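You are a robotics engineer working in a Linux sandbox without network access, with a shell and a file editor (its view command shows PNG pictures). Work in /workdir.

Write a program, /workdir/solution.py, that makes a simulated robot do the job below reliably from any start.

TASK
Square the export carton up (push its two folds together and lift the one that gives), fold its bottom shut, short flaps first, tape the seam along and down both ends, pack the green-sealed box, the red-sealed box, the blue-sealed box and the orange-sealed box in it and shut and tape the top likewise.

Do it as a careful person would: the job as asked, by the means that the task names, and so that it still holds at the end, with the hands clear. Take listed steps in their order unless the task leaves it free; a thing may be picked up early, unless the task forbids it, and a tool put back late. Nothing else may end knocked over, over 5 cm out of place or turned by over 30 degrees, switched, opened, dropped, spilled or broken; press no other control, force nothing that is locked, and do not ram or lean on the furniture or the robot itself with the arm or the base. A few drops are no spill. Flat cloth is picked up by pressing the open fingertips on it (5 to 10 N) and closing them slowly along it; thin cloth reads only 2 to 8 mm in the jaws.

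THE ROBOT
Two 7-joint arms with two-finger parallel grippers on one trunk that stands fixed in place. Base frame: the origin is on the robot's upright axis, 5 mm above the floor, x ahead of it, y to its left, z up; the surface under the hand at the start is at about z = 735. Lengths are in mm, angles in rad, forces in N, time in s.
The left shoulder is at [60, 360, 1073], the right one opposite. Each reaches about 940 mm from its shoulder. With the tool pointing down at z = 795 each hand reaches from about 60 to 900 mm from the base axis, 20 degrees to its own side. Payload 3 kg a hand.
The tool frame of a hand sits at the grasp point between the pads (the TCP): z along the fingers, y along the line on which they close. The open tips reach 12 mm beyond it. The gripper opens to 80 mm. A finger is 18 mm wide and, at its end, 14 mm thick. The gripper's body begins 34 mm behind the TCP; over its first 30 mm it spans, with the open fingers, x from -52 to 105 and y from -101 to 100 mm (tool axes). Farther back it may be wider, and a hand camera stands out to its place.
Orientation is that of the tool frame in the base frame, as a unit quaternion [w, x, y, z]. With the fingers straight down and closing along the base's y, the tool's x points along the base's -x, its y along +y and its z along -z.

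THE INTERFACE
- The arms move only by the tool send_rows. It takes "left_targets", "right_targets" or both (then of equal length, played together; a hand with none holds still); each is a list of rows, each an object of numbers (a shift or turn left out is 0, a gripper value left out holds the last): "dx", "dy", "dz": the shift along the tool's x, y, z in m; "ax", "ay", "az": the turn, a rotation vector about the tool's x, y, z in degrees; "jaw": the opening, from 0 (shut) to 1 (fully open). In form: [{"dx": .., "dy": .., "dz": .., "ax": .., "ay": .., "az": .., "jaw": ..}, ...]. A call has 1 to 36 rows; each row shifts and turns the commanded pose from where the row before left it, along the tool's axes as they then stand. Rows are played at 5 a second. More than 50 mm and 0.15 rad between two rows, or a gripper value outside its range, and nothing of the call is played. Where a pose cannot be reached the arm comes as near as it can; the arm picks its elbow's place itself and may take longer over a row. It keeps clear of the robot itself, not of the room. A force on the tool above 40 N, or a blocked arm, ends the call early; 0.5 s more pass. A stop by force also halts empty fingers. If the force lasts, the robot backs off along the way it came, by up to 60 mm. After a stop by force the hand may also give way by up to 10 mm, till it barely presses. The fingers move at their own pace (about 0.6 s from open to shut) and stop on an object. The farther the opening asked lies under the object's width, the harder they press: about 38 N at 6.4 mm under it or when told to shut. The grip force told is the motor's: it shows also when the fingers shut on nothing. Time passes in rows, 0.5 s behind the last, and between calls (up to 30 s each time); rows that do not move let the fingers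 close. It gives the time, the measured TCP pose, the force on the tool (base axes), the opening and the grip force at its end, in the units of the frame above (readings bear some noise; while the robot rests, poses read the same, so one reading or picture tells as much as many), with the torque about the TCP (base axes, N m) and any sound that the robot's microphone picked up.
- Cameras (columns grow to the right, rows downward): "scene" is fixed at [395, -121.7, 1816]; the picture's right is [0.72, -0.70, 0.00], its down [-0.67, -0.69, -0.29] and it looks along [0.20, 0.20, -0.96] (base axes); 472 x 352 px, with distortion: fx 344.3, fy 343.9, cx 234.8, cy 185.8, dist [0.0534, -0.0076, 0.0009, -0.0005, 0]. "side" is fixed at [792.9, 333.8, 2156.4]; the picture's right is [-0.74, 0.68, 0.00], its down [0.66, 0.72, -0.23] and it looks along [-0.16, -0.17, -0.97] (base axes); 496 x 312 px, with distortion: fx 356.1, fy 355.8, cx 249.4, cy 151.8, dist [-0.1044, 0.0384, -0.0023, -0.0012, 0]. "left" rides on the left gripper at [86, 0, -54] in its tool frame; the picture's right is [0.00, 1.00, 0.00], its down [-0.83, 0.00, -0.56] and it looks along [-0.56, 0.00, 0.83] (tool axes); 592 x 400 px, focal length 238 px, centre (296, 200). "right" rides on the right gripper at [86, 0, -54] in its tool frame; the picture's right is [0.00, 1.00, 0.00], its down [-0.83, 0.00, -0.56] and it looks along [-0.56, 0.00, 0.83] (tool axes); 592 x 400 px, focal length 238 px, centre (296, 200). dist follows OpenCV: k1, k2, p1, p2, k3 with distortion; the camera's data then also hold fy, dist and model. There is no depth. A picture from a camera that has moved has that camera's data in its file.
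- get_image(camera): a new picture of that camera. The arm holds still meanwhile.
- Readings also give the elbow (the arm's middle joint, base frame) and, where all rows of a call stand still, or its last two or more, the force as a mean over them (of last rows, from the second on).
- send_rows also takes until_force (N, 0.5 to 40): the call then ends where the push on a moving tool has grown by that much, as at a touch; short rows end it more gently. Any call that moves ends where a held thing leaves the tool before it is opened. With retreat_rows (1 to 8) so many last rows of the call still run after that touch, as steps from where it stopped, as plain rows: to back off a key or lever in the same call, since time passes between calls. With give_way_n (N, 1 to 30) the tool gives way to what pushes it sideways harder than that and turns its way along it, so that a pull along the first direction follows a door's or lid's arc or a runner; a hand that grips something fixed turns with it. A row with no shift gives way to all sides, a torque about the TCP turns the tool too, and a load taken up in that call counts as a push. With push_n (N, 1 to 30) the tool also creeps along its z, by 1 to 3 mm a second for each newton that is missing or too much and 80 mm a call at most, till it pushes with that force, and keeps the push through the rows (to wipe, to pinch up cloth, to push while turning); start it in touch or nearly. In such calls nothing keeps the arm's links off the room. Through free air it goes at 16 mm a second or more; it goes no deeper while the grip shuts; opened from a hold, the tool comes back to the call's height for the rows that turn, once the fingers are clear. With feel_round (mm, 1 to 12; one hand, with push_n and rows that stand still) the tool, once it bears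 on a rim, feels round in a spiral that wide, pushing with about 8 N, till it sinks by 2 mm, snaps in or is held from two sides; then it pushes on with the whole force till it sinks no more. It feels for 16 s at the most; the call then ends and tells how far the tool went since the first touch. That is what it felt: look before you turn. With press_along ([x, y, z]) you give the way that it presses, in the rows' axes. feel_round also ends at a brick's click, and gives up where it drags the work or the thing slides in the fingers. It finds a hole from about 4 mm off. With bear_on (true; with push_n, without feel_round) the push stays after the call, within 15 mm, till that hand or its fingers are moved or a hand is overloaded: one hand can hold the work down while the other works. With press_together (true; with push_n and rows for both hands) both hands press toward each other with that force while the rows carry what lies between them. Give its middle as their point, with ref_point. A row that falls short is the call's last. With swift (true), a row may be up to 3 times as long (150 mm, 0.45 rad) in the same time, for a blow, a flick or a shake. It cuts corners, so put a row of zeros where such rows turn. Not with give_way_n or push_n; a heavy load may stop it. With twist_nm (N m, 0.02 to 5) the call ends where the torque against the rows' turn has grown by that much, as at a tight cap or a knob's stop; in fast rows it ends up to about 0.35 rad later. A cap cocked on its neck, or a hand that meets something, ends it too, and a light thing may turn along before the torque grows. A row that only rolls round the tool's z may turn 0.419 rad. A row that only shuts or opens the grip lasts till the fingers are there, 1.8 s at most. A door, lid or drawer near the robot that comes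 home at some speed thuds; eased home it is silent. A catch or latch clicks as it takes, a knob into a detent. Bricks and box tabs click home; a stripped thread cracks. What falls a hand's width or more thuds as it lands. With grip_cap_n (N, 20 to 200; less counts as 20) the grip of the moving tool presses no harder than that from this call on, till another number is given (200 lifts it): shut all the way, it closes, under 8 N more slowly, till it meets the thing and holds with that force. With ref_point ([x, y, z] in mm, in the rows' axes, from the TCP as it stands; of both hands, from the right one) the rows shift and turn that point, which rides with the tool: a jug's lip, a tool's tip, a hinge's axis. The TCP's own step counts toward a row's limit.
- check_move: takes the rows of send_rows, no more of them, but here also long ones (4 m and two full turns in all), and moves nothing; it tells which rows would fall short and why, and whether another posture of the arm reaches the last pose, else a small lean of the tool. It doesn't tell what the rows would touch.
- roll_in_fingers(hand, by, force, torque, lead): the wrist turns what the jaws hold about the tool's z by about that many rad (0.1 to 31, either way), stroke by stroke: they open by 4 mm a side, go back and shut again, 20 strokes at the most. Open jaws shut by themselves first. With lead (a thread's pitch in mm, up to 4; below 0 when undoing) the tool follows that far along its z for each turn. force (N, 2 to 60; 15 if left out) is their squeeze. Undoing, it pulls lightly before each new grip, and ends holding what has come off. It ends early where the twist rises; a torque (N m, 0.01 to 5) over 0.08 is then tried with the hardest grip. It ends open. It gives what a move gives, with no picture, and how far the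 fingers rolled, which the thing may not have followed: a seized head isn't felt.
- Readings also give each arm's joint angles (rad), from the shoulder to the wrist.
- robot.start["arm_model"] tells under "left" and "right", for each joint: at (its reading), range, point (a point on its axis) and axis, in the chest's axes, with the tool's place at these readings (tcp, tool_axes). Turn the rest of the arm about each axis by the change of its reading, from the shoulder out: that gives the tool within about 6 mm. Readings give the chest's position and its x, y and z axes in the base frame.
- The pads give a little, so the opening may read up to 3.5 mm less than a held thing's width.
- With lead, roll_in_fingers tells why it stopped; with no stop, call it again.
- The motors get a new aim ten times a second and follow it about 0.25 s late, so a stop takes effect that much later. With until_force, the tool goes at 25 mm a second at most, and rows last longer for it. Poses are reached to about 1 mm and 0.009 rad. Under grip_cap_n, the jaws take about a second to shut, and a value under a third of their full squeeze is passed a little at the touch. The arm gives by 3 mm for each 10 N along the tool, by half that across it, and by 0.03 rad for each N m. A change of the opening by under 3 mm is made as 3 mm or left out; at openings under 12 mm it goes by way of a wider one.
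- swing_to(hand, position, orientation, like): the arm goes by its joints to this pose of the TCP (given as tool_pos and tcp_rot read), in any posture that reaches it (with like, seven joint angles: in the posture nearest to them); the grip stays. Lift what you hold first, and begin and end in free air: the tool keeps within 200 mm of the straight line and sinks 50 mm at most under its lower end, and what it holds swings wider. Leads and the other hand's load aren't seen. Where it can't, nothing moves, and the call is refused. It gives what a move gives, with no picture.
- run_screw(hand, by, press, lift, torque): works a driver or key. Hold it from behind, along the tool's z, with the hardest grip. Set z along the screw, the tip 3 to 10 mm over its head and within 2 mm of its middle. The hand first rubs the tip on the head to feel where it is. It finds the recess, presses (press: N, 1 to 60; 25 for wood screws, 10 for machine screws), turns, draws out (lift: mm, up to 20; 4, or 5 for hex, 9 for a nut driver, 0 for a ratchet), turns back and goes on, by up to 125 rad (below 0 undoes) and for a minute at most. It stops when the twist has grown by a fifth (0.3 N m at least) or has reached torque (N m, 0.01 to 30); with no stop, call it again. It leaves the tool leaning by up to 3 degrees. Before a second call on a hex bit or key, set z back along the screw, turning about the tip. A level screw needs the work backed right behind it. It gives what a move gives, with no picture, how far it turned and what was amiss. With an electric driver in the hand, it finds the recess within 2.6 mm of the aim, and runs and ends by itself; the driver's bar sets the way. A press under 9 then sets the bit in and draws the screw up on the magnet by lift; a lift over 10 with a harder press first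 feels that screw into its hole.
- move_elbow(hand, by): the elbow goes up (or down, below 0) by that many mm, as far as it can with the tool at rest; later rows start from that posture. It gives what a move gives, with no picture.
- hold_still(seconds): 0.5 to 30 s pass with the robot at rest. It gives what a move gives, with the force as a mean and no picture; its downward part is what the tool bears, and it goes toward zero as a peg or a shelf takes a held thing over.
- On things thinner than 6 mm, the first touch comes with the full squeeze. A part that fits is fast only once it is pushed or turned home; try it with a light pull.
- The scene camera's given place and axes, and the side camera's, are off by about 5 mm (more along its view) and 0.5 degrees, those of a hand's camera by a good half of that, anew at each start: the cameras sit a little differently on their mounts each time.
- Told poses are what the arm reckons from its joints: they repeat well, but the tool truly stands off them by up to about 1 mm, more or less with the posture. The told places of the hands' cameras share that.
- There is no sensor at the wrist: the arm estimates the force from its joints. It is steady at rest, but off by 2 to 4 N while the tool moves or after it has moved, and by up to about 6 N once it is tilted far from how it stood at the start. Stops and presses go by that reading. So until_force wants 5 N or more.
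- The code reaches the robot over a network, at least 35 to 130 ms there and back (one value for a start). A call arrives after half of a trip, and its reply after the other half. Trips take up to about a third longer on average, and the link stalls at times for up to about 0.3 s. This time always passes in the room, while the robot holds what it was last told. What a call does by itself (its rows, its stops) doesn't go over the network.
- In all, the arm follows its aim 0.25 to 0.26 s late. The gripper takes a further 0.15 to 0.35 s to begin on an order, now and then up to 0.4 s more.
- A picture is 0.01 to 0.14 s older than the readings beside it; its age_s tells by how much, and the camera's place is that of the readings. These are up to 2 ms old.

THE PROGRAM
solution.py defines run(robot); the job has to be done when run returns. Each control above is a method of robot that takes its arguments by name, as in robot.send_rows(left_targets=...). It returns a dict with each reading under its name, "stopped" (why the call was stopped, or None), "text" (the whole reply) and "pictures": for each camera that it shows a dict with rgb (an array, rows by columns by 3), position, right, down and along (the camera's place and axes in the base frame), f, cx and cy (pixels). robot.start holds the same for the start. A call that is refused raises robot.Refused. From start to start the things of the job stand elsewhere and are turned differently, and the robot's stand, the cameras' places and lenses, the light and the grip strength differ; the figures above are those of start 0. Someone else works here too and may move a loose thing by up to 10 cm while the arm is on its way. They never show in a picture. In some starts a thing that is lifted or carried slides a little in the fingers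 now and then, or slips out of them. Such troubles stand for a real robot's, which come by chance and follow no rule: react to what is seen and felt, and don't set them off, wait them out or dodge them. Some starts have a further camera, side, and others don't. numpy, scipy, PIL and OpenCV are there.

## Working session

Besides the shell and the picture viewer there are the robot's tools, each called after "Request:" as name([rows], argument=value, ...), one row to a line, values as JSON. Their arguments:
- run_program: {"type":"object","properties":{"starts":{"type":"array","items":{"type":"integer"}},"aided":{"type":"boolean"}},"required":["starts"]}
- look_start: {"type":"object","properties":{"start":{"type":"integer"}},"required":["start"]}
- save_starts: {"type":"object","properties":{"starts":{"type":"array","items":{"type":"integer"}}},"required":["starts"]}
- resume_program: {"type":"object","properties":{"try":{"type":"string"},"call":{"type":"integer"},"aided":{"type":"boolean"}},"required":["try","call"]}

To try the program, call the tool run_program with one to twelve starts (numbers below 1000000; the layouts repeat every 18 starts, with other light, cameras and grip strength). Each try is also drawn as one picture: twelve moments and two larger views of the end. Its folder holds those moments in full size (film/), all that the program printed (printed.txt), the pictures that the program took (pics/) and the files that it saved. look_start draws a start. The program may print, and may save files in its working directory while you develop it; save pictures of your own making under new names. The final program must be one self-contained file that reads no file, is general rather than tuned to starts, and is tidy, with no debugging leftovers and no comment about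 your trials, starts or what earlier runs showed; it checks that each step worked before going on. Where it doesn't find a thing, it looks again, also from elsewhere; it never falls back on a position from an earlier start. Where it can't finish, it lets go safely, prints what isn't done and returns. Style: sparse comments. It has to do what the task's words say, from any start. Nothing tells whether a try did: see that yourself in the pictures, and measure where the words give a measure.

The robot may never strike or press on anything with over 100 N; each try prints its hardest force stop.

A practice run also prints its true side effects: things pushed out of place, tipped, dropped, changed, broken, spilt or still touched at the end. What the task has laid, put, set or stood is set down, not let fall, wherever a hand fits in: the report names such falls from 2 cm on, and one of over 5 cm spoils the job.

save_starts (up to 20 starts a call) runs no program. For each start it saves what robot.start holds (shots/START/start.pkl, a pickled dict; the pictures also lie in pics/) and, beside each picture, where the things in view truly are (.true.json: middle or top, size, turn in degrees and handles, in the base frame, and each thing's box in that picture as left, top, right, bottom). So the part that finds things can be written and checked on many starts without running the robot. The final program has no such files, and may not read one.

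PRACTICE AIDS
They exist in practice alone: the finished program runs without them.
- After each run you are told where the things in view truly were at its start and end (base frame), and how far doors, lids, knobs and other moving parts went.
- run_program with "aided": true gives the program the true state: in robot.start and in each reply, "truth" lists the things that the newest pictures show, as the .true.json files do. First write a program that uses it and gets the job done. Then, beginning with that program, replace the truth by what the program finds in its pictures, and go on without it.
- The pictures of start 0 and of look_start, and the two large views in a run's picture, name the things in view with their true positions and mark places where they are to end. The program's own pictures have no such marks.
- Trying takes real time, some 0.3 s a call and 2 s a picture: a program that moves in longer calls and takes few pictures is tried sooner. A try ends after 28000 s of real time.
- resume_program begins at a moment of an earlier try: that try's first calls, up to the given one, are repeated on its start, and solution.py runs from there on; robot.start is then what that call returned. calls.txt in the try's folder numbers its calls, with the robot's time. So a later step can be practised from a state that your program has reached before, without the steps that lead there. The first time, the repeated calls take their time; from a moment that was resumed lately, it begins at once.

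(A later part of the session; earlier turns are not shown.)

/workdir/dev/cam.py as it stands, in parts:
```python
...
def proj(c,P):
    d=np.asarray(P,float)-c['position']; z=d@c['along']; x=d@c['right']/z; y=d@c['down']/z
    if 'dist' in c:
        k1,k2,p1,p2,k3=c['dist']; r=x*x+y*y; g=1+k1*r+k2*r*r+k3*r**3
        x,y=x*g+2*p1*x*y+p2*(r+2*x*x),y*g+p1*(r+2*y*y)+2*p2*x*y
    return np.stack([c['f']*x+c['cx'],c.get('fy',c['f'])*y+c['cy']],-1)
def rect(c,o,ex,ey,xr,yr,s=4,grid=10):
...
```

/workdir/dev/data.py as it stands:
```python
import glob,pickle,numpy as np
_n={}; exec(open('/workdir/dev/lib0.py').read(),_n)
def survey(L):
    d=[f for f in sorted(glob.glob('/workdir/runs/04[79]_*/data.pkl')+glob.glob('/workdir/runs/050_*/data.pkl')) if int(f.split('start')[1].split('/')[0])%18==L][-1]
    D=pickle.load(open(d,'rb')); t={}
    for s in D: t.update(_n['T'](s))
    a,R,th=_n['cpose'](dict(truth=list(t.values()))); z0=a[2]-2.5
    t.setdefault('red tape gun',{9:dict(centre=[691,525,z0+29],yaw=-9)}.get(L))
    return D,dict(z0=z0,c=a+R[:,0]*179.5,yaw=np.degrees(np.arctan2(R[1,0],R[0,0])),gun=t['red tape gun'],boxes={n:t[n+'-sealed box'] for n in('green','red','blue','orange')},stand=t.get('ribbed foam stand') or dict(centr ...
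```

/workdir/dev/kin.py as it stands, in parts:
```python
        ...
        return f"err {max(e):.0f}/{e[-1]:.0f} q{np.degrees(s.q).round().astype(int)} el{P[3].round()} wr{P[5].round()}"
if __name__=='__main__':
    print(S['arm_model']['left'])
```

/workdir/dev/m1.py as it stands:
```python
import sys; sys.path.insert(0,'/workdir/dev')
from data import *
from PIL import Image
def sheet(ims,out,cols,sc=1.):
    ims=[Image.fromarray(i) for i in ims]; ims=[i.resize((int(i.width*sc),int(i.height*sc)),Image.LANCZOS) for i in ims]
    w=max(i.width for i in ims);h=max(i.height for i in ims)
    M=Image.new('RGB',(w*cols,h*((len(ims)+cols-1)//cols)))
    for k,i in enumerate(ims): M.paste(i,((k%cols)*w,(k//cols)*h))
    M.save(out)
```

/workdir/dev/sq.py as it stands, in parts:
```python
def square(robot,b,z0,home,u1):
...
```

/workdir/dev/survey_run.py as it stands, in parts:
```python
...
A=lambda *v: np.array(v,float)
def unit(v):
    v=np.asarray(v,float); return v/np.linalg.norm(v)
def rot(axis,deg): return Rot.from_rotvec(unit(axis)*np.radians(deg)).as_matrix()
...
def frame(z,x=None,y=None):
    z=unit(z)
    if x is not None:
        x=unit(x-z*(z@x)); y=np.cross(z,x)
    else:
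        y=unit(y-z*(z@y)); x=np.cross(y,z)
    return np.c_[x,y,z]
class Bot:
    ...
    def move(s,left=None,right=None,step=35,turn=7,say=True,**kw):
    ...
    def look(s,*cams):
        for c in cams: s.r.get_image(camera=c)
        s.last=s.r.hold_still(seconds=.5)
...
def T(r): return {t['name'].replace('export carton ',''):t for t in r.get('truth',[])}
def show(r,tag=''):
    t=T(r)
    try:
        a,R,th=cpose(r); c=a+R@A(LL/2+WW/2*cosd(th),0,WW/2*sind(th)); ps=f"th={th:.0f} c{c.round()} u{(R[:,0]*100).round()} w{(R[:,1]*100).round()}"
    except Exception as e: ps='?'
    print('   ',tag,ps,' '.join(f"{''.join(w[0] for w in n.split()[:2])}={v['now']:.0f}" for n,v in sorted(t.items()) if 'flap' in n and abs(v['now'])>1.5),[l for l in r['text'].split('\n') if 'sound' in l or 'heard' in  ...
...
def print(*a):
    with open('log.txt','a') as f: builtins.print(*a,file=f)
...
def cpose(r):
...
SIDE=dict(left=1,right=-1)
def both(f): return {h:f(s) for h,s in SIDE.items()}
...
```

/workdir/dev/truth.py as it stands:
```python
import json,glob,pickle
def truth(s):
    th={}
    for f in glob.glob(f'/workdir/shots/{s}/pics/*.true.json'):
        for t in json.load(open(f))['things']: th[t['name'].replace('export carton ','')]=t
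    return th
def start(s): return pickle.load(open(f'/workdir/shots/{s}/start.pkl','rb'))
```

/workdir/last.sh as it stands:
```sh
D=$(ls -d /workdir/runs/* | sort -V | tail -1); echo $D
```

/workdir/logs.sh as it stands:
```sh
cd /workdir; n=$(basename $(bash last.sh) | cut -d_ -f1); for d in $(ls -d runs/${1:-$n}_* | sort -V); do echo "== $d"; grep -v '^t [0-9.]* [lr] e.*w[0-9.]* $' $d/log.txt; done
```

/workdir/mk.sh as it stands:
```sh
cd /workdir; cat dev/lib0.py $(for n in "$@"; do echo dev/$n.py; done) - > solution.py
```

View /workdir/v/a.png

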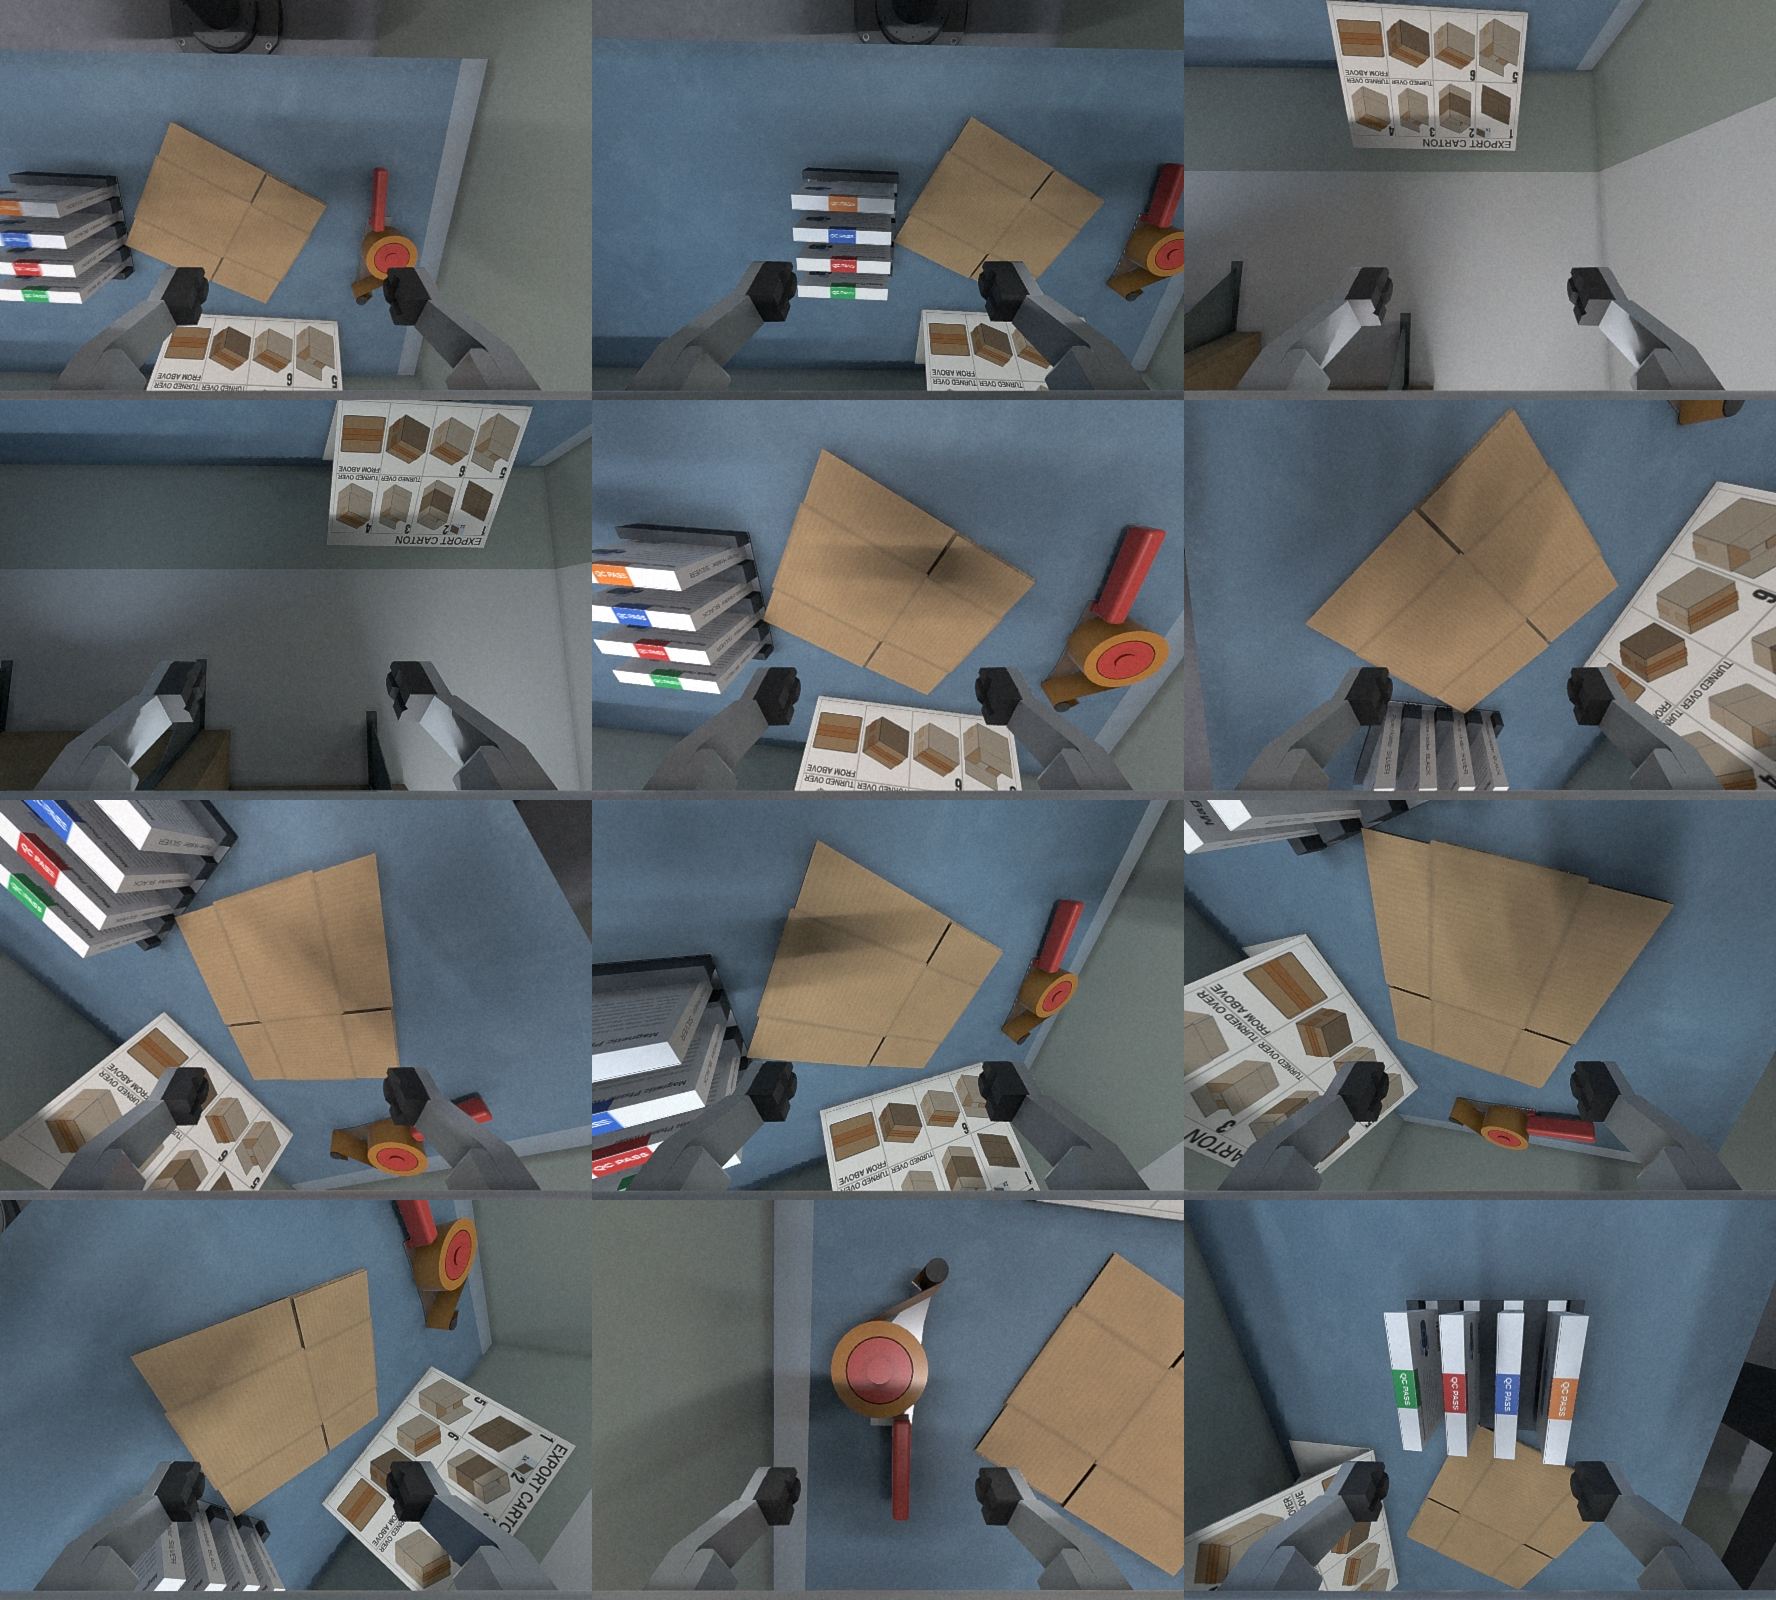

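```bash
cd /workdir && ls runs | awk -F_ '{print $1}' | uniq -c | tail -8; for d in runs/046_* runs/048_*; do echo $d; cat $d/log.txt | head -20; done | head -70; awk '/^def main/,0' $(ls -d runs/046_* | head -1)/solution.py;  awk '/^def main/,0' $(ls -d runs/048_* | head -1)/solution.py | head -30; cat dev/lay.py
```

```text
      1 043
      1 044
      1 045
      2 046
      3 047
      1 048
     12 049
      4 050
runs/046_start19
t 1.4 l e[0 0 0] F[ 0  0 -1] w79.9 | r e[0 0 0] F[ 0  0 -1] w79.9 
t 3.0 l e[0 0 0] F[0 0 1] w79.9 | r e[1 0 0] F[ 1 -1  0] w79.9 
t 6.1 l e[0 0 1] F[0 0 0] w79.9 | r e[0 0 0] F[ 1 -1 -2] w79.9 
t 9.2 l e[0 0 0] F[-1 -2  0] w79.9 | r e[1 0 0] F[ 0 -1  0] w79.9 
t 11.0 r e[ 0 -1  0] F[-1  0 -1] w79.9 
t 13.3 l e[-52 -11  25] F[0 0 1] w79.9  left hand out of reach, approached as far as the arm can: row 7 (row 7: the arm is stretched; short by 25.0 mm and 0.035 rad)
SHORT left [ 673.1  340.5 1052.5] [ 725.4  351.  1027.7] [  1.1  57.7   0.8  31.1   0.7 135.1   2.3]
    HALT th=2 c[607. 352. 745.] u[-41. -91.   0.] w[ 91. -41.  -0.]  
runs/046_start32
t 1.0 l e[ 0 -1  0] F[1 0 0] w80.1 | r e[0 0 0] F[-2 -2 -1] w80.1 
t 2.8 l e[0 0 0] F[ 1 -1  0] w80.1 | r e[-1  0  0] F[0 0 1] w80.1 
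t 5.9 l e[0 0 0] F[ 4  0 -1] w80.1 | r e[0 0 0] F[ 0 -2  0] w80.1 
t 9.1 l e[ 1 -1  0] F[ 0 -1  0] w80.1 | r e[0 0 0] F[ 0 -2  1] w80.1 
t 10.9 r e[-1  0 -1] F[0 0 0] w80.1 
t 13.3 l e[-42  49  24] F[ 0 -1  1] w80.1  left hand out of reach, approached as far as the arm can: row 8 (row 8: the arm is stretched; short by 5.0 mm and 0.0 rad)
SHORT left [ 637.   116.8 1053.4] [ 679.2   68.3 1029.7] [ 15.8  58.9   5.   29.8  12.6 132.6  25.1]
    HALT th=2 c[561.  68. 746.] u[-94. -33.  -0.] w[ 33. -94.   0.]  
runs/048_start5
t 2.6 l e[0 1 1] F[0 0 0] w79.9 | r e[0 0 0] F[-1 -2  1] w79.9 
0 -200 770 right hand would fall short: row 34, 35 (row 34: the arm would meet the robot's body; short by 11.0 mm and 0.0 rad; no clear posture reaches the last pose from here; it d
0 -200 900 right hand would fall short: row 24, 25, 26, 27, 28, 29, 30, 31, 32, 33, 34, 35 (row 24: joint 2, 4 at its end (1 is at the shoulder); short by 9.0 mm and 0.0 rad; anothe
0 -200 1050 every row is in reach
0 -100 770 every row is in reach
0 -100 900 every row is in reach
0 -100 1050 every row is in reach
0 0 770 every row is in reach
0 0 900 every row is in reach
0 0 1050 every row is in reach
0 100 770 every row is in reach
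0 100 900 every row is in reach
0 100 1050 every row is in reach
0 200 770 right hand would fall short: row 34, 35 (row 34: the arm would meet the robot's body; short by 11.0 mm and 0.0 rad; no clear posture reaches the last pose from here; it d
0 200 900 right hand would fall short: row 34, 35 (row 34: the arm would meet the other arm; short by 5.0 mm and 0.0 rad; no clear posture reaches the last pose from here; it does 
0 200 1050 right hand would fall short: row 31, 32, 33, 34, 35 (row 31: the arm would meet the other arm; short by 12.0 mm and 0.0 rad; no clear posture reaches the last pose from h
30 -200 770 right hand would fall short: row 30, 31, 32, 33, 34, 35 (row 30: the arm would meet the robot's body; short by 13.0 mm and 0.0 rad; no clear posture reaches the last pose
30 -200 900 every row is in reach
30 -200 1050 right hand would fall short: row 22, 23, 24, 25, 26, 27, 28, 29, 30, 31, 32, 33, 34, 35 (row 22: joint 2, 4 at its end (1 is at the shoulder); short by 8.0 mm and 0.0 rad
30 -100 770 every row is in reach
def main(robot,b):
    D=[]
    def snap(tag,*hs):
        for h in hs:
            r=robot.get_image(camera=h); D.append(dict(tag=tag,hand=h,pic=r['pictures'][h],truth=r.get('truth'),pose=b.pose(h),q=b.last[h+'_joint angles'])); TT.update(T(r))
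        pickle.dump(D,open('data.pkl','wb'))
    TT=T(robot.start)
    b.move(**{h:(b.pose(h)[0]*A(1,1,0)+Z*1150,None) for h in SIDE})
    d=A(.14,0,-1); home=both(lambda k:view(A(500,100+200*k,740),d,490,-X))
    b.move(**home); snap('wide','left','right')
    b.move(**both(lambda k:view(A(900,100+200*k,1150),A(1,0,-.1),450,-Z-X))); snap('fwd','left','right')
    b.move(**home)
    t=TT['inside']; a=np.array(TT['front top flap']['pivot']) if 'front top flap' in TT else None
    a,R,th=cpose(dict(truth=list(TT.values()))); c=a+R[:,0]*180; z0=a[2]-1.75
    for h,k in SIDE.items():
        o='left' if k<0 else 'right'
        b.move(**{o:(A(480,100-k*380,1130),DOWN)})
        for yaw,dist,tl in((0,400,-15),(-70*k,340,0),(50*k,400,15)):
            xh=rot(Z,yaw)@-X; dd=-Z+Y*.3*(k<0)-xh*np.tan(np.radians(tl))*(k>0 or tl>0)
            b.move(**{h:view(c,dd,dist,xh)}); snap('carton',h); print(h,yaw,np.degrees(b.last[h+'_joint angles']))
        b.move(**{h:(A(480,100+k*380,1130),DOWN)})
    g=[v for n,v in TT.items() if 'gun' in n][0]; G0=rot(Z,g['yaw'])
    swing(b,'left',(A(520,380,1100),G0@frame(-Z,x=X)))
    bx=[v for n,v in TT.items() if 'sealed' in n]; m=np.mean([v['centre'] for v in bx],0)+Z*63; e=rot(Z,bx[0]['yaw'])@X; e*=-np.sign(e@unit(m-A(60,-360,m[2])))
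    b.move(left=view(g['centre'],G0@A(-.15,0,-1),300,G0@X),right=view(m,-Z-e*.25,250,e)); snap('gun','left'); snap('boxes','right')
    b.move(**both(lambda k:(A(480,100+k*330,1100),None)))
    for h,k in SIDE.items():
        p=c-R[:,0]*70*k; R1=frame(-Z,x=b.cmd[h][1][:,0]); p[2]=z0+45
        b.move(**{h:[(p+Z*200,R1,0),(p,R1)]}); f0=b.force(h)
        b.move(**{h:(p-Z*60,R1)},until_force=8,step=2); r=robot.hold_still(seconds=1)
        print('TOUCH',h,z0,r[h+'_tool_pos'][2]-12-z0,f0,r[h+'_force']); b.sync()
        b.move(**{h:[(p+Z*200,R1),(A(480,100+k*330,1100),None)]})
    snap('end','right')
def main(robot,b):
    b.move(left=(A(500,600,1100),DOWN),right=(A(520,-200,1000),DOWN))
    for t in(0,30):
      for y in(-200,-100,0,100,200):
        for z in(770,900,1050):
            R=rot(Y,-t)@DOWN; xs=np.arange(480,130,-10)
            r=robot.check_move(right_targets=b.rows('right',[(A(x,y,z),R) for x in xs])); print(t,y,z,r['text'][:170].replace('\n',' '))
    print(r)
import sys; sys.path.insert(0,'/workdir/dev')
from truth import *; from cam import *
import numpy as np, cv2, glob
tiles=[]
for s in range(18):
    t=truth(s)
    z0=t['ribbed foam stand']['foot_top_z'][0] if 'ribbed foam stand' in t else 740
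    best=None
    for n in('scene','side'):
        f=f'/workdir/shots/{s}/pics/000_{n}.png'
        try: c=load(f)
        except: continue
        if best is None or c['along'][2]<best['along'][2]: best=c
    sc=.25
    im=rect(best,[0,0,z0],[0,-1,0],[1,0,0],(-850,650),(150,1150),s=sc,grid=0).copy()
    P=lambda p:(int((850-p[1])*sc),int((1150-p[0])*sc))
    def box(c,sz,yaw,col):
        a=np.radians(yaw);u=np.array([np.cos(a),np.sin(a)]);w=np.array([-u[1],u[0]])
        cv2.polylines(im,[np.array([P(np.array(c[:2])+i*u*sz[0]/2+j*w*sz[1]/2) for i,j in((1,1),(1,-1),(-1,-1),(-1,1))])],True,col,1)
    for k,v in t.items():
        if 'size' in v and 'centre' in v: box(v['centre'],v['size'],v['yaw'],(255,0,255))
    v=t['inside'];a=np.radians(v['yaw']);u=np.array([np.cos(a),np.sin(a)])
    box(np.array(v['top'][:2])+u*75,(359,301),v['yaw'],(0,255,0)); cv2.circle(im,P(np.array(v['top'][:2])-u*105),3,(255,0,0),-1)
    for y in(-360,360): cv2.circle(im,P((160,y)),4,(0,0,255),-1)
    cv2.drawMarker(im,P((500,0)),(255,255,0),0,8)
    cv2.putText(im,str(s),(3,18),0,.6,(255,255,0),2); tiles.append(im)
M=np.vstack([np.hstack(tiles[i:i+4]+[np.zeros_like(tiles[0])]*(4-len(tiles[i:i+4]))) for i in range(0,18,4)])
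cv2.imwrite('/workdir/v/a.png',M[...,::-1])
```

```bash
cd /workdir && cat > dev/lay2.py <<'E'
import sys; sys.path.insert(0,'/workdir/dev')
from m1 import *; from cam import *
sc=.27
P=lambda p:(int((850-p[1])*sc),int((1150-p[0])*sc))
def rbox(im,c,sz,yaw,col):
    a=np.radians(yaw);u=np.array([np.cos(a),np.sin(a)]);w=np.array([-u[1],u[0]])
    cv2.polylines(im,[np.array([P(np.array(c[:2])+i*u*sz[0]/2+j*w*sz[1]/2) for i,j in((1,1),(1,-1),(-1,-1),(-1,1))])],True,col,1)
def tile(s):
    D,t=survey(s); z0=t['z0']-1.7
    a,b=[rect(D[i]['pic'],[0,0,z0],[0,-1,0],[1,0,0],(-850,600),(150,1150),s=sc,grid=0).copy() for i in(0,1)]
    k=int(750*sc); a[:,k:]=b[:,k:]; im=a
    rbox(im,t['c'],(359,301),t['yaw'],(0,255,0)); rbox(im,t['stand']['centre'],(190,236),t['stand']['yaw'],(255,0,255))
    if t['gun']: rbox(im,t['gun']['centre'],(307,125),t['gun']['yaw'],(255,0,255))
    if t['leaflet']: rbox(im,t['leaflet']['centre'],t['leaflet']['size'],t['leaflet']['yaw'],(255,0,255))
    u=np.array([np.cos(np.radians(t['yaw'])),np.sin(np.radians(t['yaw']))]); cv2.circle(im,P(t['c'][:2]-u*180),3,(255,0,0),-1)
    for y in(-360,360): cv2.circle(im,P((160,y)),4,(0,0,255),-1)
    cv2.drawMarker(im,P((500,0)),(255,255,0),0,8); cv2.putText(im,str(s),(3,18),0,.6,(255,255,0),2)
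    return im,t
if __name__=='__main__':
    sheet([tile(s)[0] for s in range(18)],'/workdir/v/a.png',4)
E
python3 dev/lay2.py
```

```text
(no output)
```

View /workdir/v/a.png

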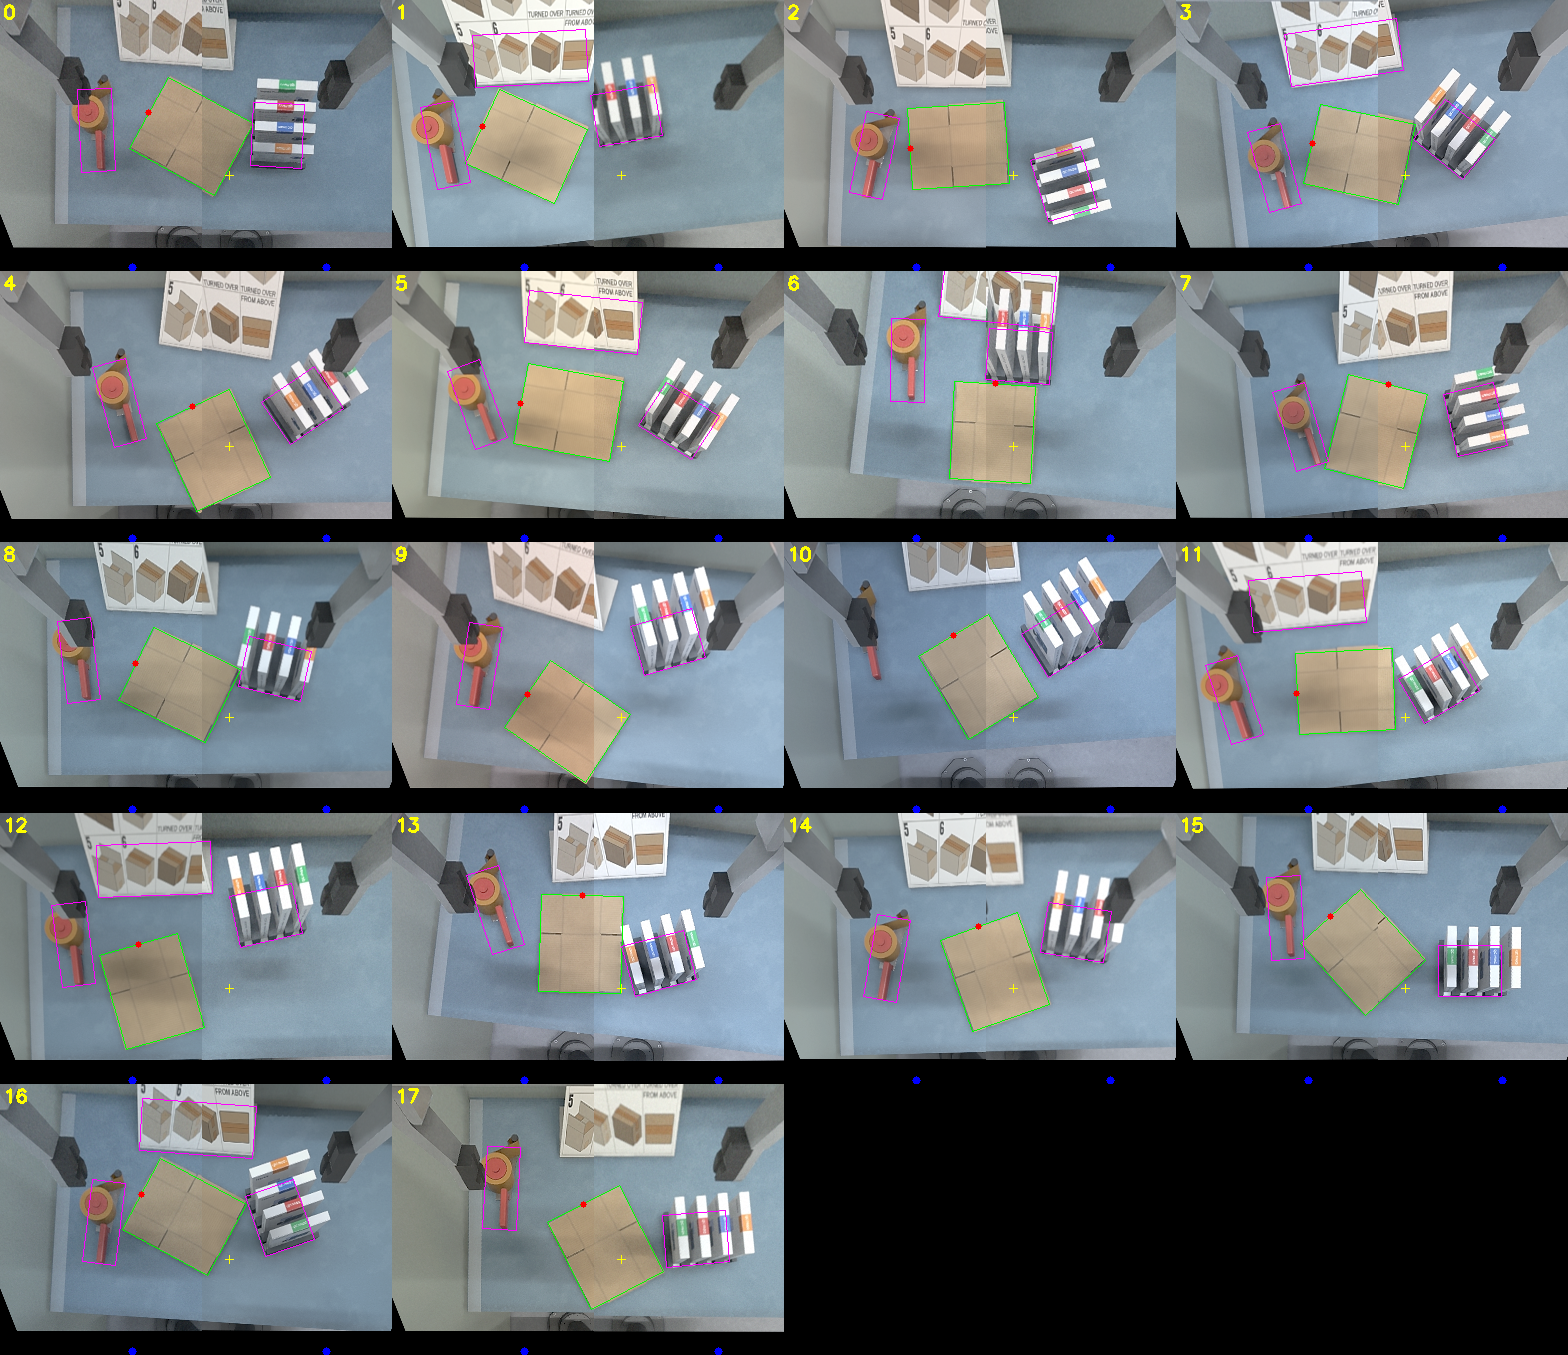

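```bash
cd /workdir && bash mk.sh sq <<'E'
def main(robot,b):
    TT=T(robot.start); z0=[v for n,v in TT.items() if 'sealed' in n][0]['centre'][2]-66.9
    b.look('left','right')
    a,R,th=cpose(b.last); u=unit(R[:,0]*A(1,1,0)); c=a+u*179.5; c[2]=z0; show(b.last)
    yaw0=np.degrees(np.arctan2(u[1],u[0]))%360
    c1=A(510,150 if yaw0>200 else 110,z0); dy=-15 if yaw0>200 else 8
    def P(k,t,z):
        G=rot(Z,dy*t); return (c+(c1-c)*t+G@Y*k*115+Z*(z+12),G@frame(-Z,x=Y*k),0)
    b.move(**both(lambda k:[P(k,0,200),P(k,0,30)]))
    for h,k in SIDE.items():
        b.move(**{h:P(k,0,-20)},until_force=8,step=2); r=robot.hold_still(seconds=1); print('TOUCH',r[h+'_tool_pos'][2]-12-z0,r[h+'_force'])
    b.move(**both(lambda k:P(k,0,11-4)),step=2)
    b.move(**both(lambda k:P(k,1,11-4)),step=8,turn=2); show(b.last,'dragged'); print(c1,yaw0+dy,rot(Z,yaw0+dy)@X*100)
    b.move(**both(lambda k:P(k,1,120))); b.look('left','right'); show(b.last)
    square(robot,b,z0,A(470,150 if yaw0>200 else 110,z0),-X)
E
cat > dev/col.py <<'E'
import sys; sys.path.insert(0,'/workdir/dev')
from m1 import *; from cam import *
np.set_printoptions(precision=2,suppress=True,linewidth=250)
def rz(a): a=np.radians(a); return np.array([[np.cos(a),-np.sin(a),0],[np.sin(a),np.cos(a),0],[0,0,1]])
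def feat(pic,P):
    uv=np.round(proj(pic,P)-.5).astype(int); ok=(uv[:,0]>=0)&(uv[:,0]<592)&(uv[:,1]>=0)&(uv[:,1]<400); uv=uv[ok]
    if len(uv)==0: return np.full(3,np.nan)
    return f3(pic['rgb'][uv[:,1],uv[:,0]])
def f3(px):
    l=np.log(px.reshape(-1,3)+8.); return np.median(np.c_[l[:,0]-l[:,2],l[:,1]-(l[:,0]+l[:,2])/2,l.mean(1)],0)
g=lambda a,b,z:np.array([[x,y,z] for x in np.linspace(*a,9) for y in np.linspace(*b,9)])
R={}
for L in range(18):
    D,t=survey(L); z0=t['z0']-1.7
    for i in(0,1):
        p=D[i]['pic']; o={}
        o['body']=f3(p['rgb'][394:,100:500]); o['carton']=feat(p,t['c']+g((-150,150),(-120,120),5)@rz(t['yaw']).T)
        l=np.log(p['rgb']+8.); a=l[...,0]-l[...,2]; o['table']=f3(p['rgb'][a<np.percentile(a,40)])
        o['floor']=f3(p['rgb'][:8,100:400])
        if i==0:
            o['wall']=f3(p['rgb'][100:200,570:])
            if t['gun']:
                G=rz(t['gun']['yaw']); o['hub']=feat(p,t['gun']['centre']+g((15,35),(-10,25),29)@G.T); o['handle']=feat(p,t['gun']['centre']+g((-140,-40),(-22,-13),15)@G.T); o['roll']=feat(p,t['gun']['centre']+g((-12,-6),(0,16),29)@G.T)
        else:
            for n,v in t['boxes'].items(): o[n]=feat(p,v['centre']+g((-18,18),(-9,9),63)@rz(v['yaw']).T)
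            o['white']=feat(p,v['centre']+g((40,70),(-6,6),63)@rz(v['yaw']).T)
        for k,v in o.items(): R.setdefault(k,[]).append((v,o['body'],o['table'],o['carton']))
for k,v in R.items():
    v=np.array(v); print(f'{k:7}',*[f'{n} {np.nanmin(d,0)}..{np.nanmax(d,0)}' for n,d in(('abs',v[:,0]),('-body',(v[:,0]-v[:,1])[:,:2]),('-carton',v[:,0]-v[:,3]))])
E
python3 dev/col.py
```

```text
body    abs [-0.2  -0.02  4.35]..[0.12 0.05 5.03] -body [0. 0.]..[0. 0.] -carton [-0.53 -0.04 -0.34]..[-0.38  0.    0.07]
carton  abs [0.26 0.01 4.69]..[0.54 0.07 5.06] -body [ 0.38 -0.  ]..[0.53 0.04] -carton [0. 0. 0.]..[0. 0. 0.]
table   abs [-0.45 -0.01  4.66]..[-0.2   0.06  5.03] -body [-0.35 -0.01]..[-0.24  0.03] -carton [-0.77 -0.02 -0.23]..[-0.69 -0.01  0.07]
floor   abs [-0.31 -0.04  4.04]..[0.05 0.03 4.82] -body [-0.28 -0.05]..[0.   0.01] -carton [-0.72 -0.05 -0.85]..[-0.41 -0.01 -0.05]
wall    abs [-0.18  0.02  4.69]..[0.09 0.08 5.  ] -body [-0.07  0.02]..[0.01 0.05] -carton [-0.46  0.01 -0.17]..[-0.43  0.02  0.08]
hub     abs [ 0.7  -0.43  4.35]..[ 1.05 -0.34  4.72] -body [ 0.79 -0.43]..[ 0.98 -0.35] -carton [ 0.37 -0.45 -0.49]..[ 0.54 -0.39 -0.3 ]
handle  abs [ 0.59 -0.4   4.36]..[ 0.94 -0.31  4.8 ] -body [ 0.69 -0.42]..[ 0.93 -0.32] -carton [ 0.25 -0.44 -0.5 ]..[ 0.5  -0.35 -0.21]
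roll    abs [0.67 0.01 4.42]..[1.04 0.15 4.92] -body [ 0.76 -0.01]..[0.96 0.13] -carton [ 0.34 -0.05 -0.47]..[ 0.56  0.1  -0.12]
green   abs [-0.49 -0.01  3.88]..[0.   0.58 5.06] -body [-0.35 -0.01]..[-0.02  0.59] -carton [-0.77 -0.05 -0.87]..[-0.44  0.56  0.18]
red     abs [ 0.43 -0.46  4.6 ]..[ 0.85 -0.24  5.03] -body [ 0.52 -0.45]..[ 0.96 -0.25] -carton [ 0.1  -0.48 -0.17]..[ 0.49 -0.29  0.21]
blue    abs [-1.07 -0.1   4.68]..[-0.57 -0.04  5.13] -body [-0.88 -0.13]..[-0.56 -0.05] -carton [-1.35 -0.13 -0.18]..[-0.99 -0.08  0.28]
orange  abs [ 0.39 -0.03  4.65]..[0.9  0.09 5.25] -body [ 0.49 -0.06]..[0.95 0.08] -carton [ 0.06 -0.07 -0.04]..[0.53 0.04 0.35]
white   abs [-0.12 -0.01  4.98]..[0.04 0.03 5.57] -body [-0.05 -0.05]..[0.15 0.02] -carton [-0.51 -0.06  0.13]..[-0.31 -0.02  0.75]
```

Request:
run_program(starts=[7,0], aided=true)

```text
start 7: the program ran to its end; ended at 26 s after 18 calls; force stops 0; side effects: none; picture: runs/051_start7/film.png
truly, at the start (base frame, mm): green-sealed box middle [684.0, -241.0, 815.0], turned 103.0 degrees; export carton inside top [646.0, 157.0, 826.0], turned 166.0 degrees; red-sealed box middle [627.0, -252.0, 815.0], turned 103.0 degrees; blue-sealed box middle [571.0, -267.0, 815.0], turned 103.0 degrees; orange-sealed box middle [514.0, -277.0, 815.0], turned 103.0 degrees; export carton back wall middle [484.0, 127.0, 759.0], turned to 178.0 degrees (shut 90.0, open 0.0); export carton back bottom flap middle [512.0, 237.0, 759.0], turned to 0.0 degrees (shut 90.0, open 0.0); export carton back top flap middle [456.0, 17.0, 759.0], turned to 0.0 degrees (shut 90.0, open 0.0); export carton right top flap middle [427.0, 28.0, 752.0], turned to -0.0 degrees (shut 90.0, open 0.0); export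 carton left wall middle [658.0, 83.0, 756.0], turned to 2.0 degrees (shut 90.0, open 0.0); export carton front bottom flap middle [657.0, 200.0, 750.0], turned to 0.0 degrees (shut 90.0, open 0.0); export carton left bottom flap middle [685.0, 189.0, 756.0], turned to 0.0 degrees (shut 90.0, open 0.0); export carton front top flap middle [601.0, -20.0, 750.0], turned to 0.0 degrees (shut 90.0, open 0.0); export carton left top flap middle [631.0, -24.0, 756.0], turned to 0.0 degrees (shut 90.0, open 0.0); red tape gun middle [573.0, 388.0, 777.0], turned 17.0 degrees; ribbed foam stand middle [599.0, -260.0, 765.0], turned 103.0 degrees
truly, at the end (base frame, mm): export carton middle [587.0, 100.0, 750.0], turned 173.0 degrees; green-sealed box middle [684.0, -241.0, 815.0], turned 103.0 degrees; export carton inside top [596.0, 170.0, 826.0], turned 173.0 degrees; red-sealed box middle [627.0, -252.0, 815.0], turned 103.0 degrees; blue-sealed box middle [571.0, -267.0, 815.0], turned 103.0 degrees; orange-sealed box middle [514.0, -277.0, 815.0], turned 103.0 degrees; export carton back bottom flap middle [452.0, 231.0, 758.0], turned to 0.5 degrees (shut 90.0, open 0.0); export carton front top flap middle [573.0, -13.0, 750.0], turned to 0.0 degrees (shut 90.0, open 0.0); export carton left top flap middle [604.0, -12.0, 756.0], turned to 0.4 degrees (shut 90.0, open 0.0); export carton back top flap middle [425.0, 5.0, 758.0], turned to 0.5 degrees (shut 90.0, open 0.0); export carton back wall middle [438.0, 118.0, 759.0], turned to 178.0 degrees (shut 90.0, open 0.0); export carton front bottom flap middle [601.0, 213.0, 750.0], turned to 0.0 degrees (shut 90.0, open 0.0); export carton right top flap middle [395.0, 13.0, 752.0], turned to -0.1 degrees (shut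 90.0, open 0.0); export carton right wall middle [408.0, 122.0, 752.0], turned to 2.0 degrees (shut 90.0, open 0.0); export carton left wall middle [617.0, 97.0, 756.0], turned to 2.0 degrees (shut 90.0, open 0.0); export carton left bottom flap middle [630.0, 206.0, 756.0], turned to 0.0 degrees (shut 90.0, open 0.0)
truly, parts that move: export carton back wall turns from 90 (shut) to 0 (open) degrees: 178 at the start, 178 to 178 on the way, 178 at the end; export carton back bottom flap turns from 90 (shut) to 0 (open) degrees: 0 at the start, 0 to 0.5 on the way, 0.5 at the end; export carton back top flap turns from 90 (shut) to 0 (open) degrees: 0 at the start, 0 to 0.5 on the way, 0.5 at the end; export carton right top flap turns from 90 (shut) to 0 (open) degrees: -0 at the start, -0.1 to -0 on the way, -0.1 at the end; export carton left wall turns from 90 (shut) to 0 (open) degrees: 2 at the start, 2 to 2 on the way, 2 at the end; export carton front bottom flap turns from 90 (shut) to 0 (open) degrees: 0 at the start, 0 to 0 on the way, 0 at the end; export carton left bottom flap turns from 90 (shut) to 0 (open) degrees: 0 at the start, 0 to 0 on the way, 0 at the end; export carton front top flap turns from 90 (shut) to 0 (open) degrees: 0 at the start, 0 to 0 on the way, 0 at the end

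start 0: the program ran to its end; ended at 73 s after 38 calls; force stops 1, the hardest at 40 N; side effects: ship right is still touched; ship back is still touched; picture: runs/051_start0/film.png
truly, at the start (base frame, mm): green-sealed box middle [736.0, -183.0, 802.0], turned 87.0 degrees; export carton inside top [621.0, 240.0, 813.0], turned -119.0 degrees; red-sealed box middle [678.0, -178.0, 802.0], turned 87.0 degrees; blue-sealed box middle [620.0, -177.0, 802.0], turned 87.0 degrees; orange-sealed box middle [562.0, -172.0, 802.0], turned 87.0 degrees; export carton left bottom flap middle [600.0, 286.0, 743.0], turned to 0.0 degrees (shut 90.0, open 0.0); export carton front bottom flap middle [582.0, 262.0, 737.0], turned to 0.0 degrees (shut 90.0, open 0.0); export carton left wall middle [696.0, 233.0, 743.0], turned to 2.0 degrees (shut 90.0, open 0.0); ribbed foam stand middle [649.0, -178.0, 752.0], turned 87.0 degrees; export carton back bottom flap middle [510.0, 131.0, 746.0], turned to 0.0 degrees (shut 90.0, open 0.0); export carton back wall middle [609.0, 76.0, 746.0], turned to 178.0 degrees (shut 90.0, open 0.0); export carton left top flap middle [793.0, 180.0, 743.0], turned to 0.0 degrees (shut 90.0, open 0.0); export carton front top flap middle [781.0, 152.0, 737.0], turned to 0.0 degrees (shut 90.0, open 0.0); export carton right bottom flap middle [499.0, 102.0, 739.0], turned to -0.0 degrees (shut 90.0, open 0.0); export carton right wall middle [595.0, 49.0, 739.0], turned to 2.0 degrees (shut 90.0, open 0.0); red tape gun middle [667.0, 492.0, 764.0], turned 3.0 degrees
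truly, at the end (base frame, mm): export carton middle [442.0, 150.0, 837.0], turned -180.0 degrees; green-sealed box middle [735.0, -183.0, 802.0], turned 88.0 degrees; red-sealed box middle [677.0, -179.0, 802.0], turned 88.0 degrees; blue-sealed box middle [619.0, -178.0, 802.0], turned 88.0 degrees; orange-sealed box middle [561.0, -174.0, 802.0], turned 88.0 degrees; export carton right wall middle [446.0, 150.0, 1010.0], turned to 35.6 degrees (shut 90.0, open 0.0); export carton back wall middle [502.0, 150.0, 977.0], turned to 144.4 degrees (shut 90.0, open 0.0); export carton right top flap middle [447.0, 40.0, 1010.0], turned to 0.1 degrees (shut 90.0, open 0.0); export carton right bottom flap middle [445.0, 260.0, 1010.0], turned to 0.0 degrees (shut 90.0, open 0.0); export carton back top flap middle [504.0, 36.0, 977.0], turned to -0.9 degrees (shut 90.0, open 0.0); export carton back bottom flap middle [501.0, 264.0, 977.0], turned to 0.0 degrees (shut 90.0, open 0.0); export carton front top flap middle [443.0, 36.0, 837.0], turned to 0.2 degrees (shut 90.0, open 0.0); export carton front bottom flap middle [441.0, 264.0, 837.0], turned to 0.2 degrees (shut 90.0, open 0.0); export carton left wall middle [499.0, 150.0, 805.0], turned to 35.6 degrees (shut 90.0, open 0.0); export carton left top flap middle [500.0, 40.0, 805.0], turned to 0.0 degrees (shut 90.0, open 0.0); export carton left bottom flap middle [498.0, 260.0, 805.0], turned to 0.0 degrees (shut 90.0, open 0.0)
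truly, parts that move: export carton left bottom flap turns from 90 (shut) to 0 (open) degrees: 0 at the start, 0 to 0 on the way, 0 at the end; export carton front bottom flap turns from 90 (shut) to 0 (open) degrees: 0 at the start, 0 to 0.2 on the way, 0.2 at the end; export carton left wall turns from 90 (shut) to 0 (open) degrees: 2 at the start, 2 to 62.9 on the way, 35.6 at the end; export carton back bottom flap turns from 90 (shut) to 0 (open) degrees: 0 at the start, 0 to 0 on the way, 0 at the end; export carton back wall turns from 90 (shut) to 0 (open) degrees: 178 at the start, 117.1 to 178 on the way, 144.4 at the end; export carton left top flap turns from 90 (shut) to 0 (open) degrees: 0 at the start, 0 to 0 on the way, 0 at the end; export carton front top flap turns from 90 (shut) to 0 (open) degrees: 0 at the start, 0 to 0.2 on the way, 0.2 at the end; export carton right bottom flap turns from 90 (shut) to 0 (open) degrees: -0 at the start, -0 to -0 on the way, 0 at the end
```

```bash
cd /workdir && bash logs.sh | cut -c1-260
```

```text
== runs/051_start0
     th=2 c[646. 141. 741.] u[-48. -88.  -0.] w[ 88. -48.  -0.]  
t 8.5 l e[ 0  0 31] F[0 0 2] w0.0 stopped in row 13 (left hand): the force on the tool changed by as much as was a
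TOUCH 10.899999999999977 [-0.5, 0.0, 2.1]
t 12.8 r e[ 0  0 33] F[ 0 -2  0] w0.0 stopped in row 11 (right hand): the force on the tool changed by as much as was 
TOUCH 12.899999999999977 [0.3, -1.6, -0.1]
    dragged th=2 c[529. 152. 742.] u[-59. -81.  -0.] w[ 81. -59.   0.]  
[510.  150.  735.1] 226.19046281919475 [-69.2 -72.2   0. ]
     th=2 c[528. 152. 742.] u[-59. -81.  -1.] w[ 81. -59.   0.]  
     th=2 c[527. 153. 742.] u[-58. -82.  -2.] w[ 82. -58.  -1.]  
    60 th=63 c[507. 122. 808.] u[-59. -81.  -4.] w[ 81. -59.  -0.]  
    back th=18 c[522. 145. 762.] u[-58. -81.  -1.] w[ 81. -58.  -0.]  
    under th=12 c[527. 150. 754.] u[-59. -81.  -1.] w[ 81. -59.   1.]  
    (20, 0) th=19 c[525. 149. 764.] u[-59. -81.  -1.] w[ 81. -59.   1.]  
    (30, 8) th=35 c[518. 139. 799.] u[-59. -81.   9.] w[ 81. -59.  -1.]  
    (34, 18) th=34 c[507. 124. 831.] u[-56. -77.  31.] w[ 81. -59.  -0.]  
    (34, 28) th=34 c[496. 110. 854.] u[-52. -72.  46.] w[ 81. -59.  -0.]  
t 54.5 l e[7 7 2] F[3 1 2] w80.0 | r e[  1   1 -10] F[ 1 -1  0] w26.9 stopped in row 5 (right hand): the held thing left the tool; the commanded pose 
    (32, 40) th=26 c[484.  93. 875.] u[-45. -62.  65.] w[ 81. -59.  -0.]  
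    pinch th=2 c[484.  93. 877.] u[-38. -52.  76.] w[ 81. -59.  -0.]  
    hang th=2 c[491. 104. 980.] u[ -1.  -1. 100.] w[ 81. -58.   0.]  
    over th=2 c[470. 150. 950.] u[ -1.   0. 100.] w[   1. -100.    0.]  
t 66.7 r e[ 0 -1 15] F[ 0 -1 -1] w8.4 stopped in row 15 (right hand): the force on the tool changed by as much as was 
    down th=2 c[470. 150. 915.] u[ -1.   0. 100.] w[   0. -100.    0.]  
    open th=16 c[474. 150. 914.] u[-10.  -0. 100.] w[   0. -100.   -0.]  
    35 th=24 c[471. 150. 912.] u[-16.   0.  99.] w[   0. -100.    0.]  
    45 th=27 c[470. 150. 911.] u[-18.  -0.  98.] w[   1. -100.    0.]  
    60 th=32 c[470. 150. 909.] u[-22.  -0.  98.] w[   1. -100.    0.]  
t 72.8 r e[ 4  0 31] F[ 0 -1  3] w40.1 stopped in row 5 (right hand): the force on the tool passed its limit at 40 N (t
    HALT th=40 c[472. 150. 906.] u[-27.  -0.  96.] w[   1. -100.    0.]  
== runs/051_start7
     th=2 c[556. 109. 755.] u[-97.  25.   0.] w[-25. -97.  -0.]  
t 8.6 l e[ 0  0 33] F[-2 -1 -1] w0.0 stopped in row 12 (left hand): the force on the tool changed by as much as was a
TOUCH 12.899999999999977 [-1.1, -1.0, -1.3]
t 13.2 r e[ 0  1 32] F[0 0 1] w0.0 stopped in row 12 (right hand): the force on the tool changed by as much as was 
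TOUCH 12.5 [0.2, -0.3, 0.5]
    dragged th=2 c[515. 109. 755.] u[-99.  12.   0.] w[-12. -99.  -0.]  
[510.  110.  748.1] 173.6319575110339 [-99.4  11.1   0. ]
     th=2 c[513. 110. 755.] u[-99.  12.   0.] w[-12. -99.  -0.]  
t 25.2 l e[-217  137   40] F[ 0 -2 -3] w79.8 | r e[ 174 -133  -86] F[-1  0  0] w60.0 stopped in row 1 (left hand): the arm was blocked (forearm on something outside) the left forearm leant on something, up to 41 N hardest press of base, trunk or arm so far: 37
    HALT th=2 c[513. 110. 755.] u[-99.  12.   0.] w[-12. -99.  -0.]  
```

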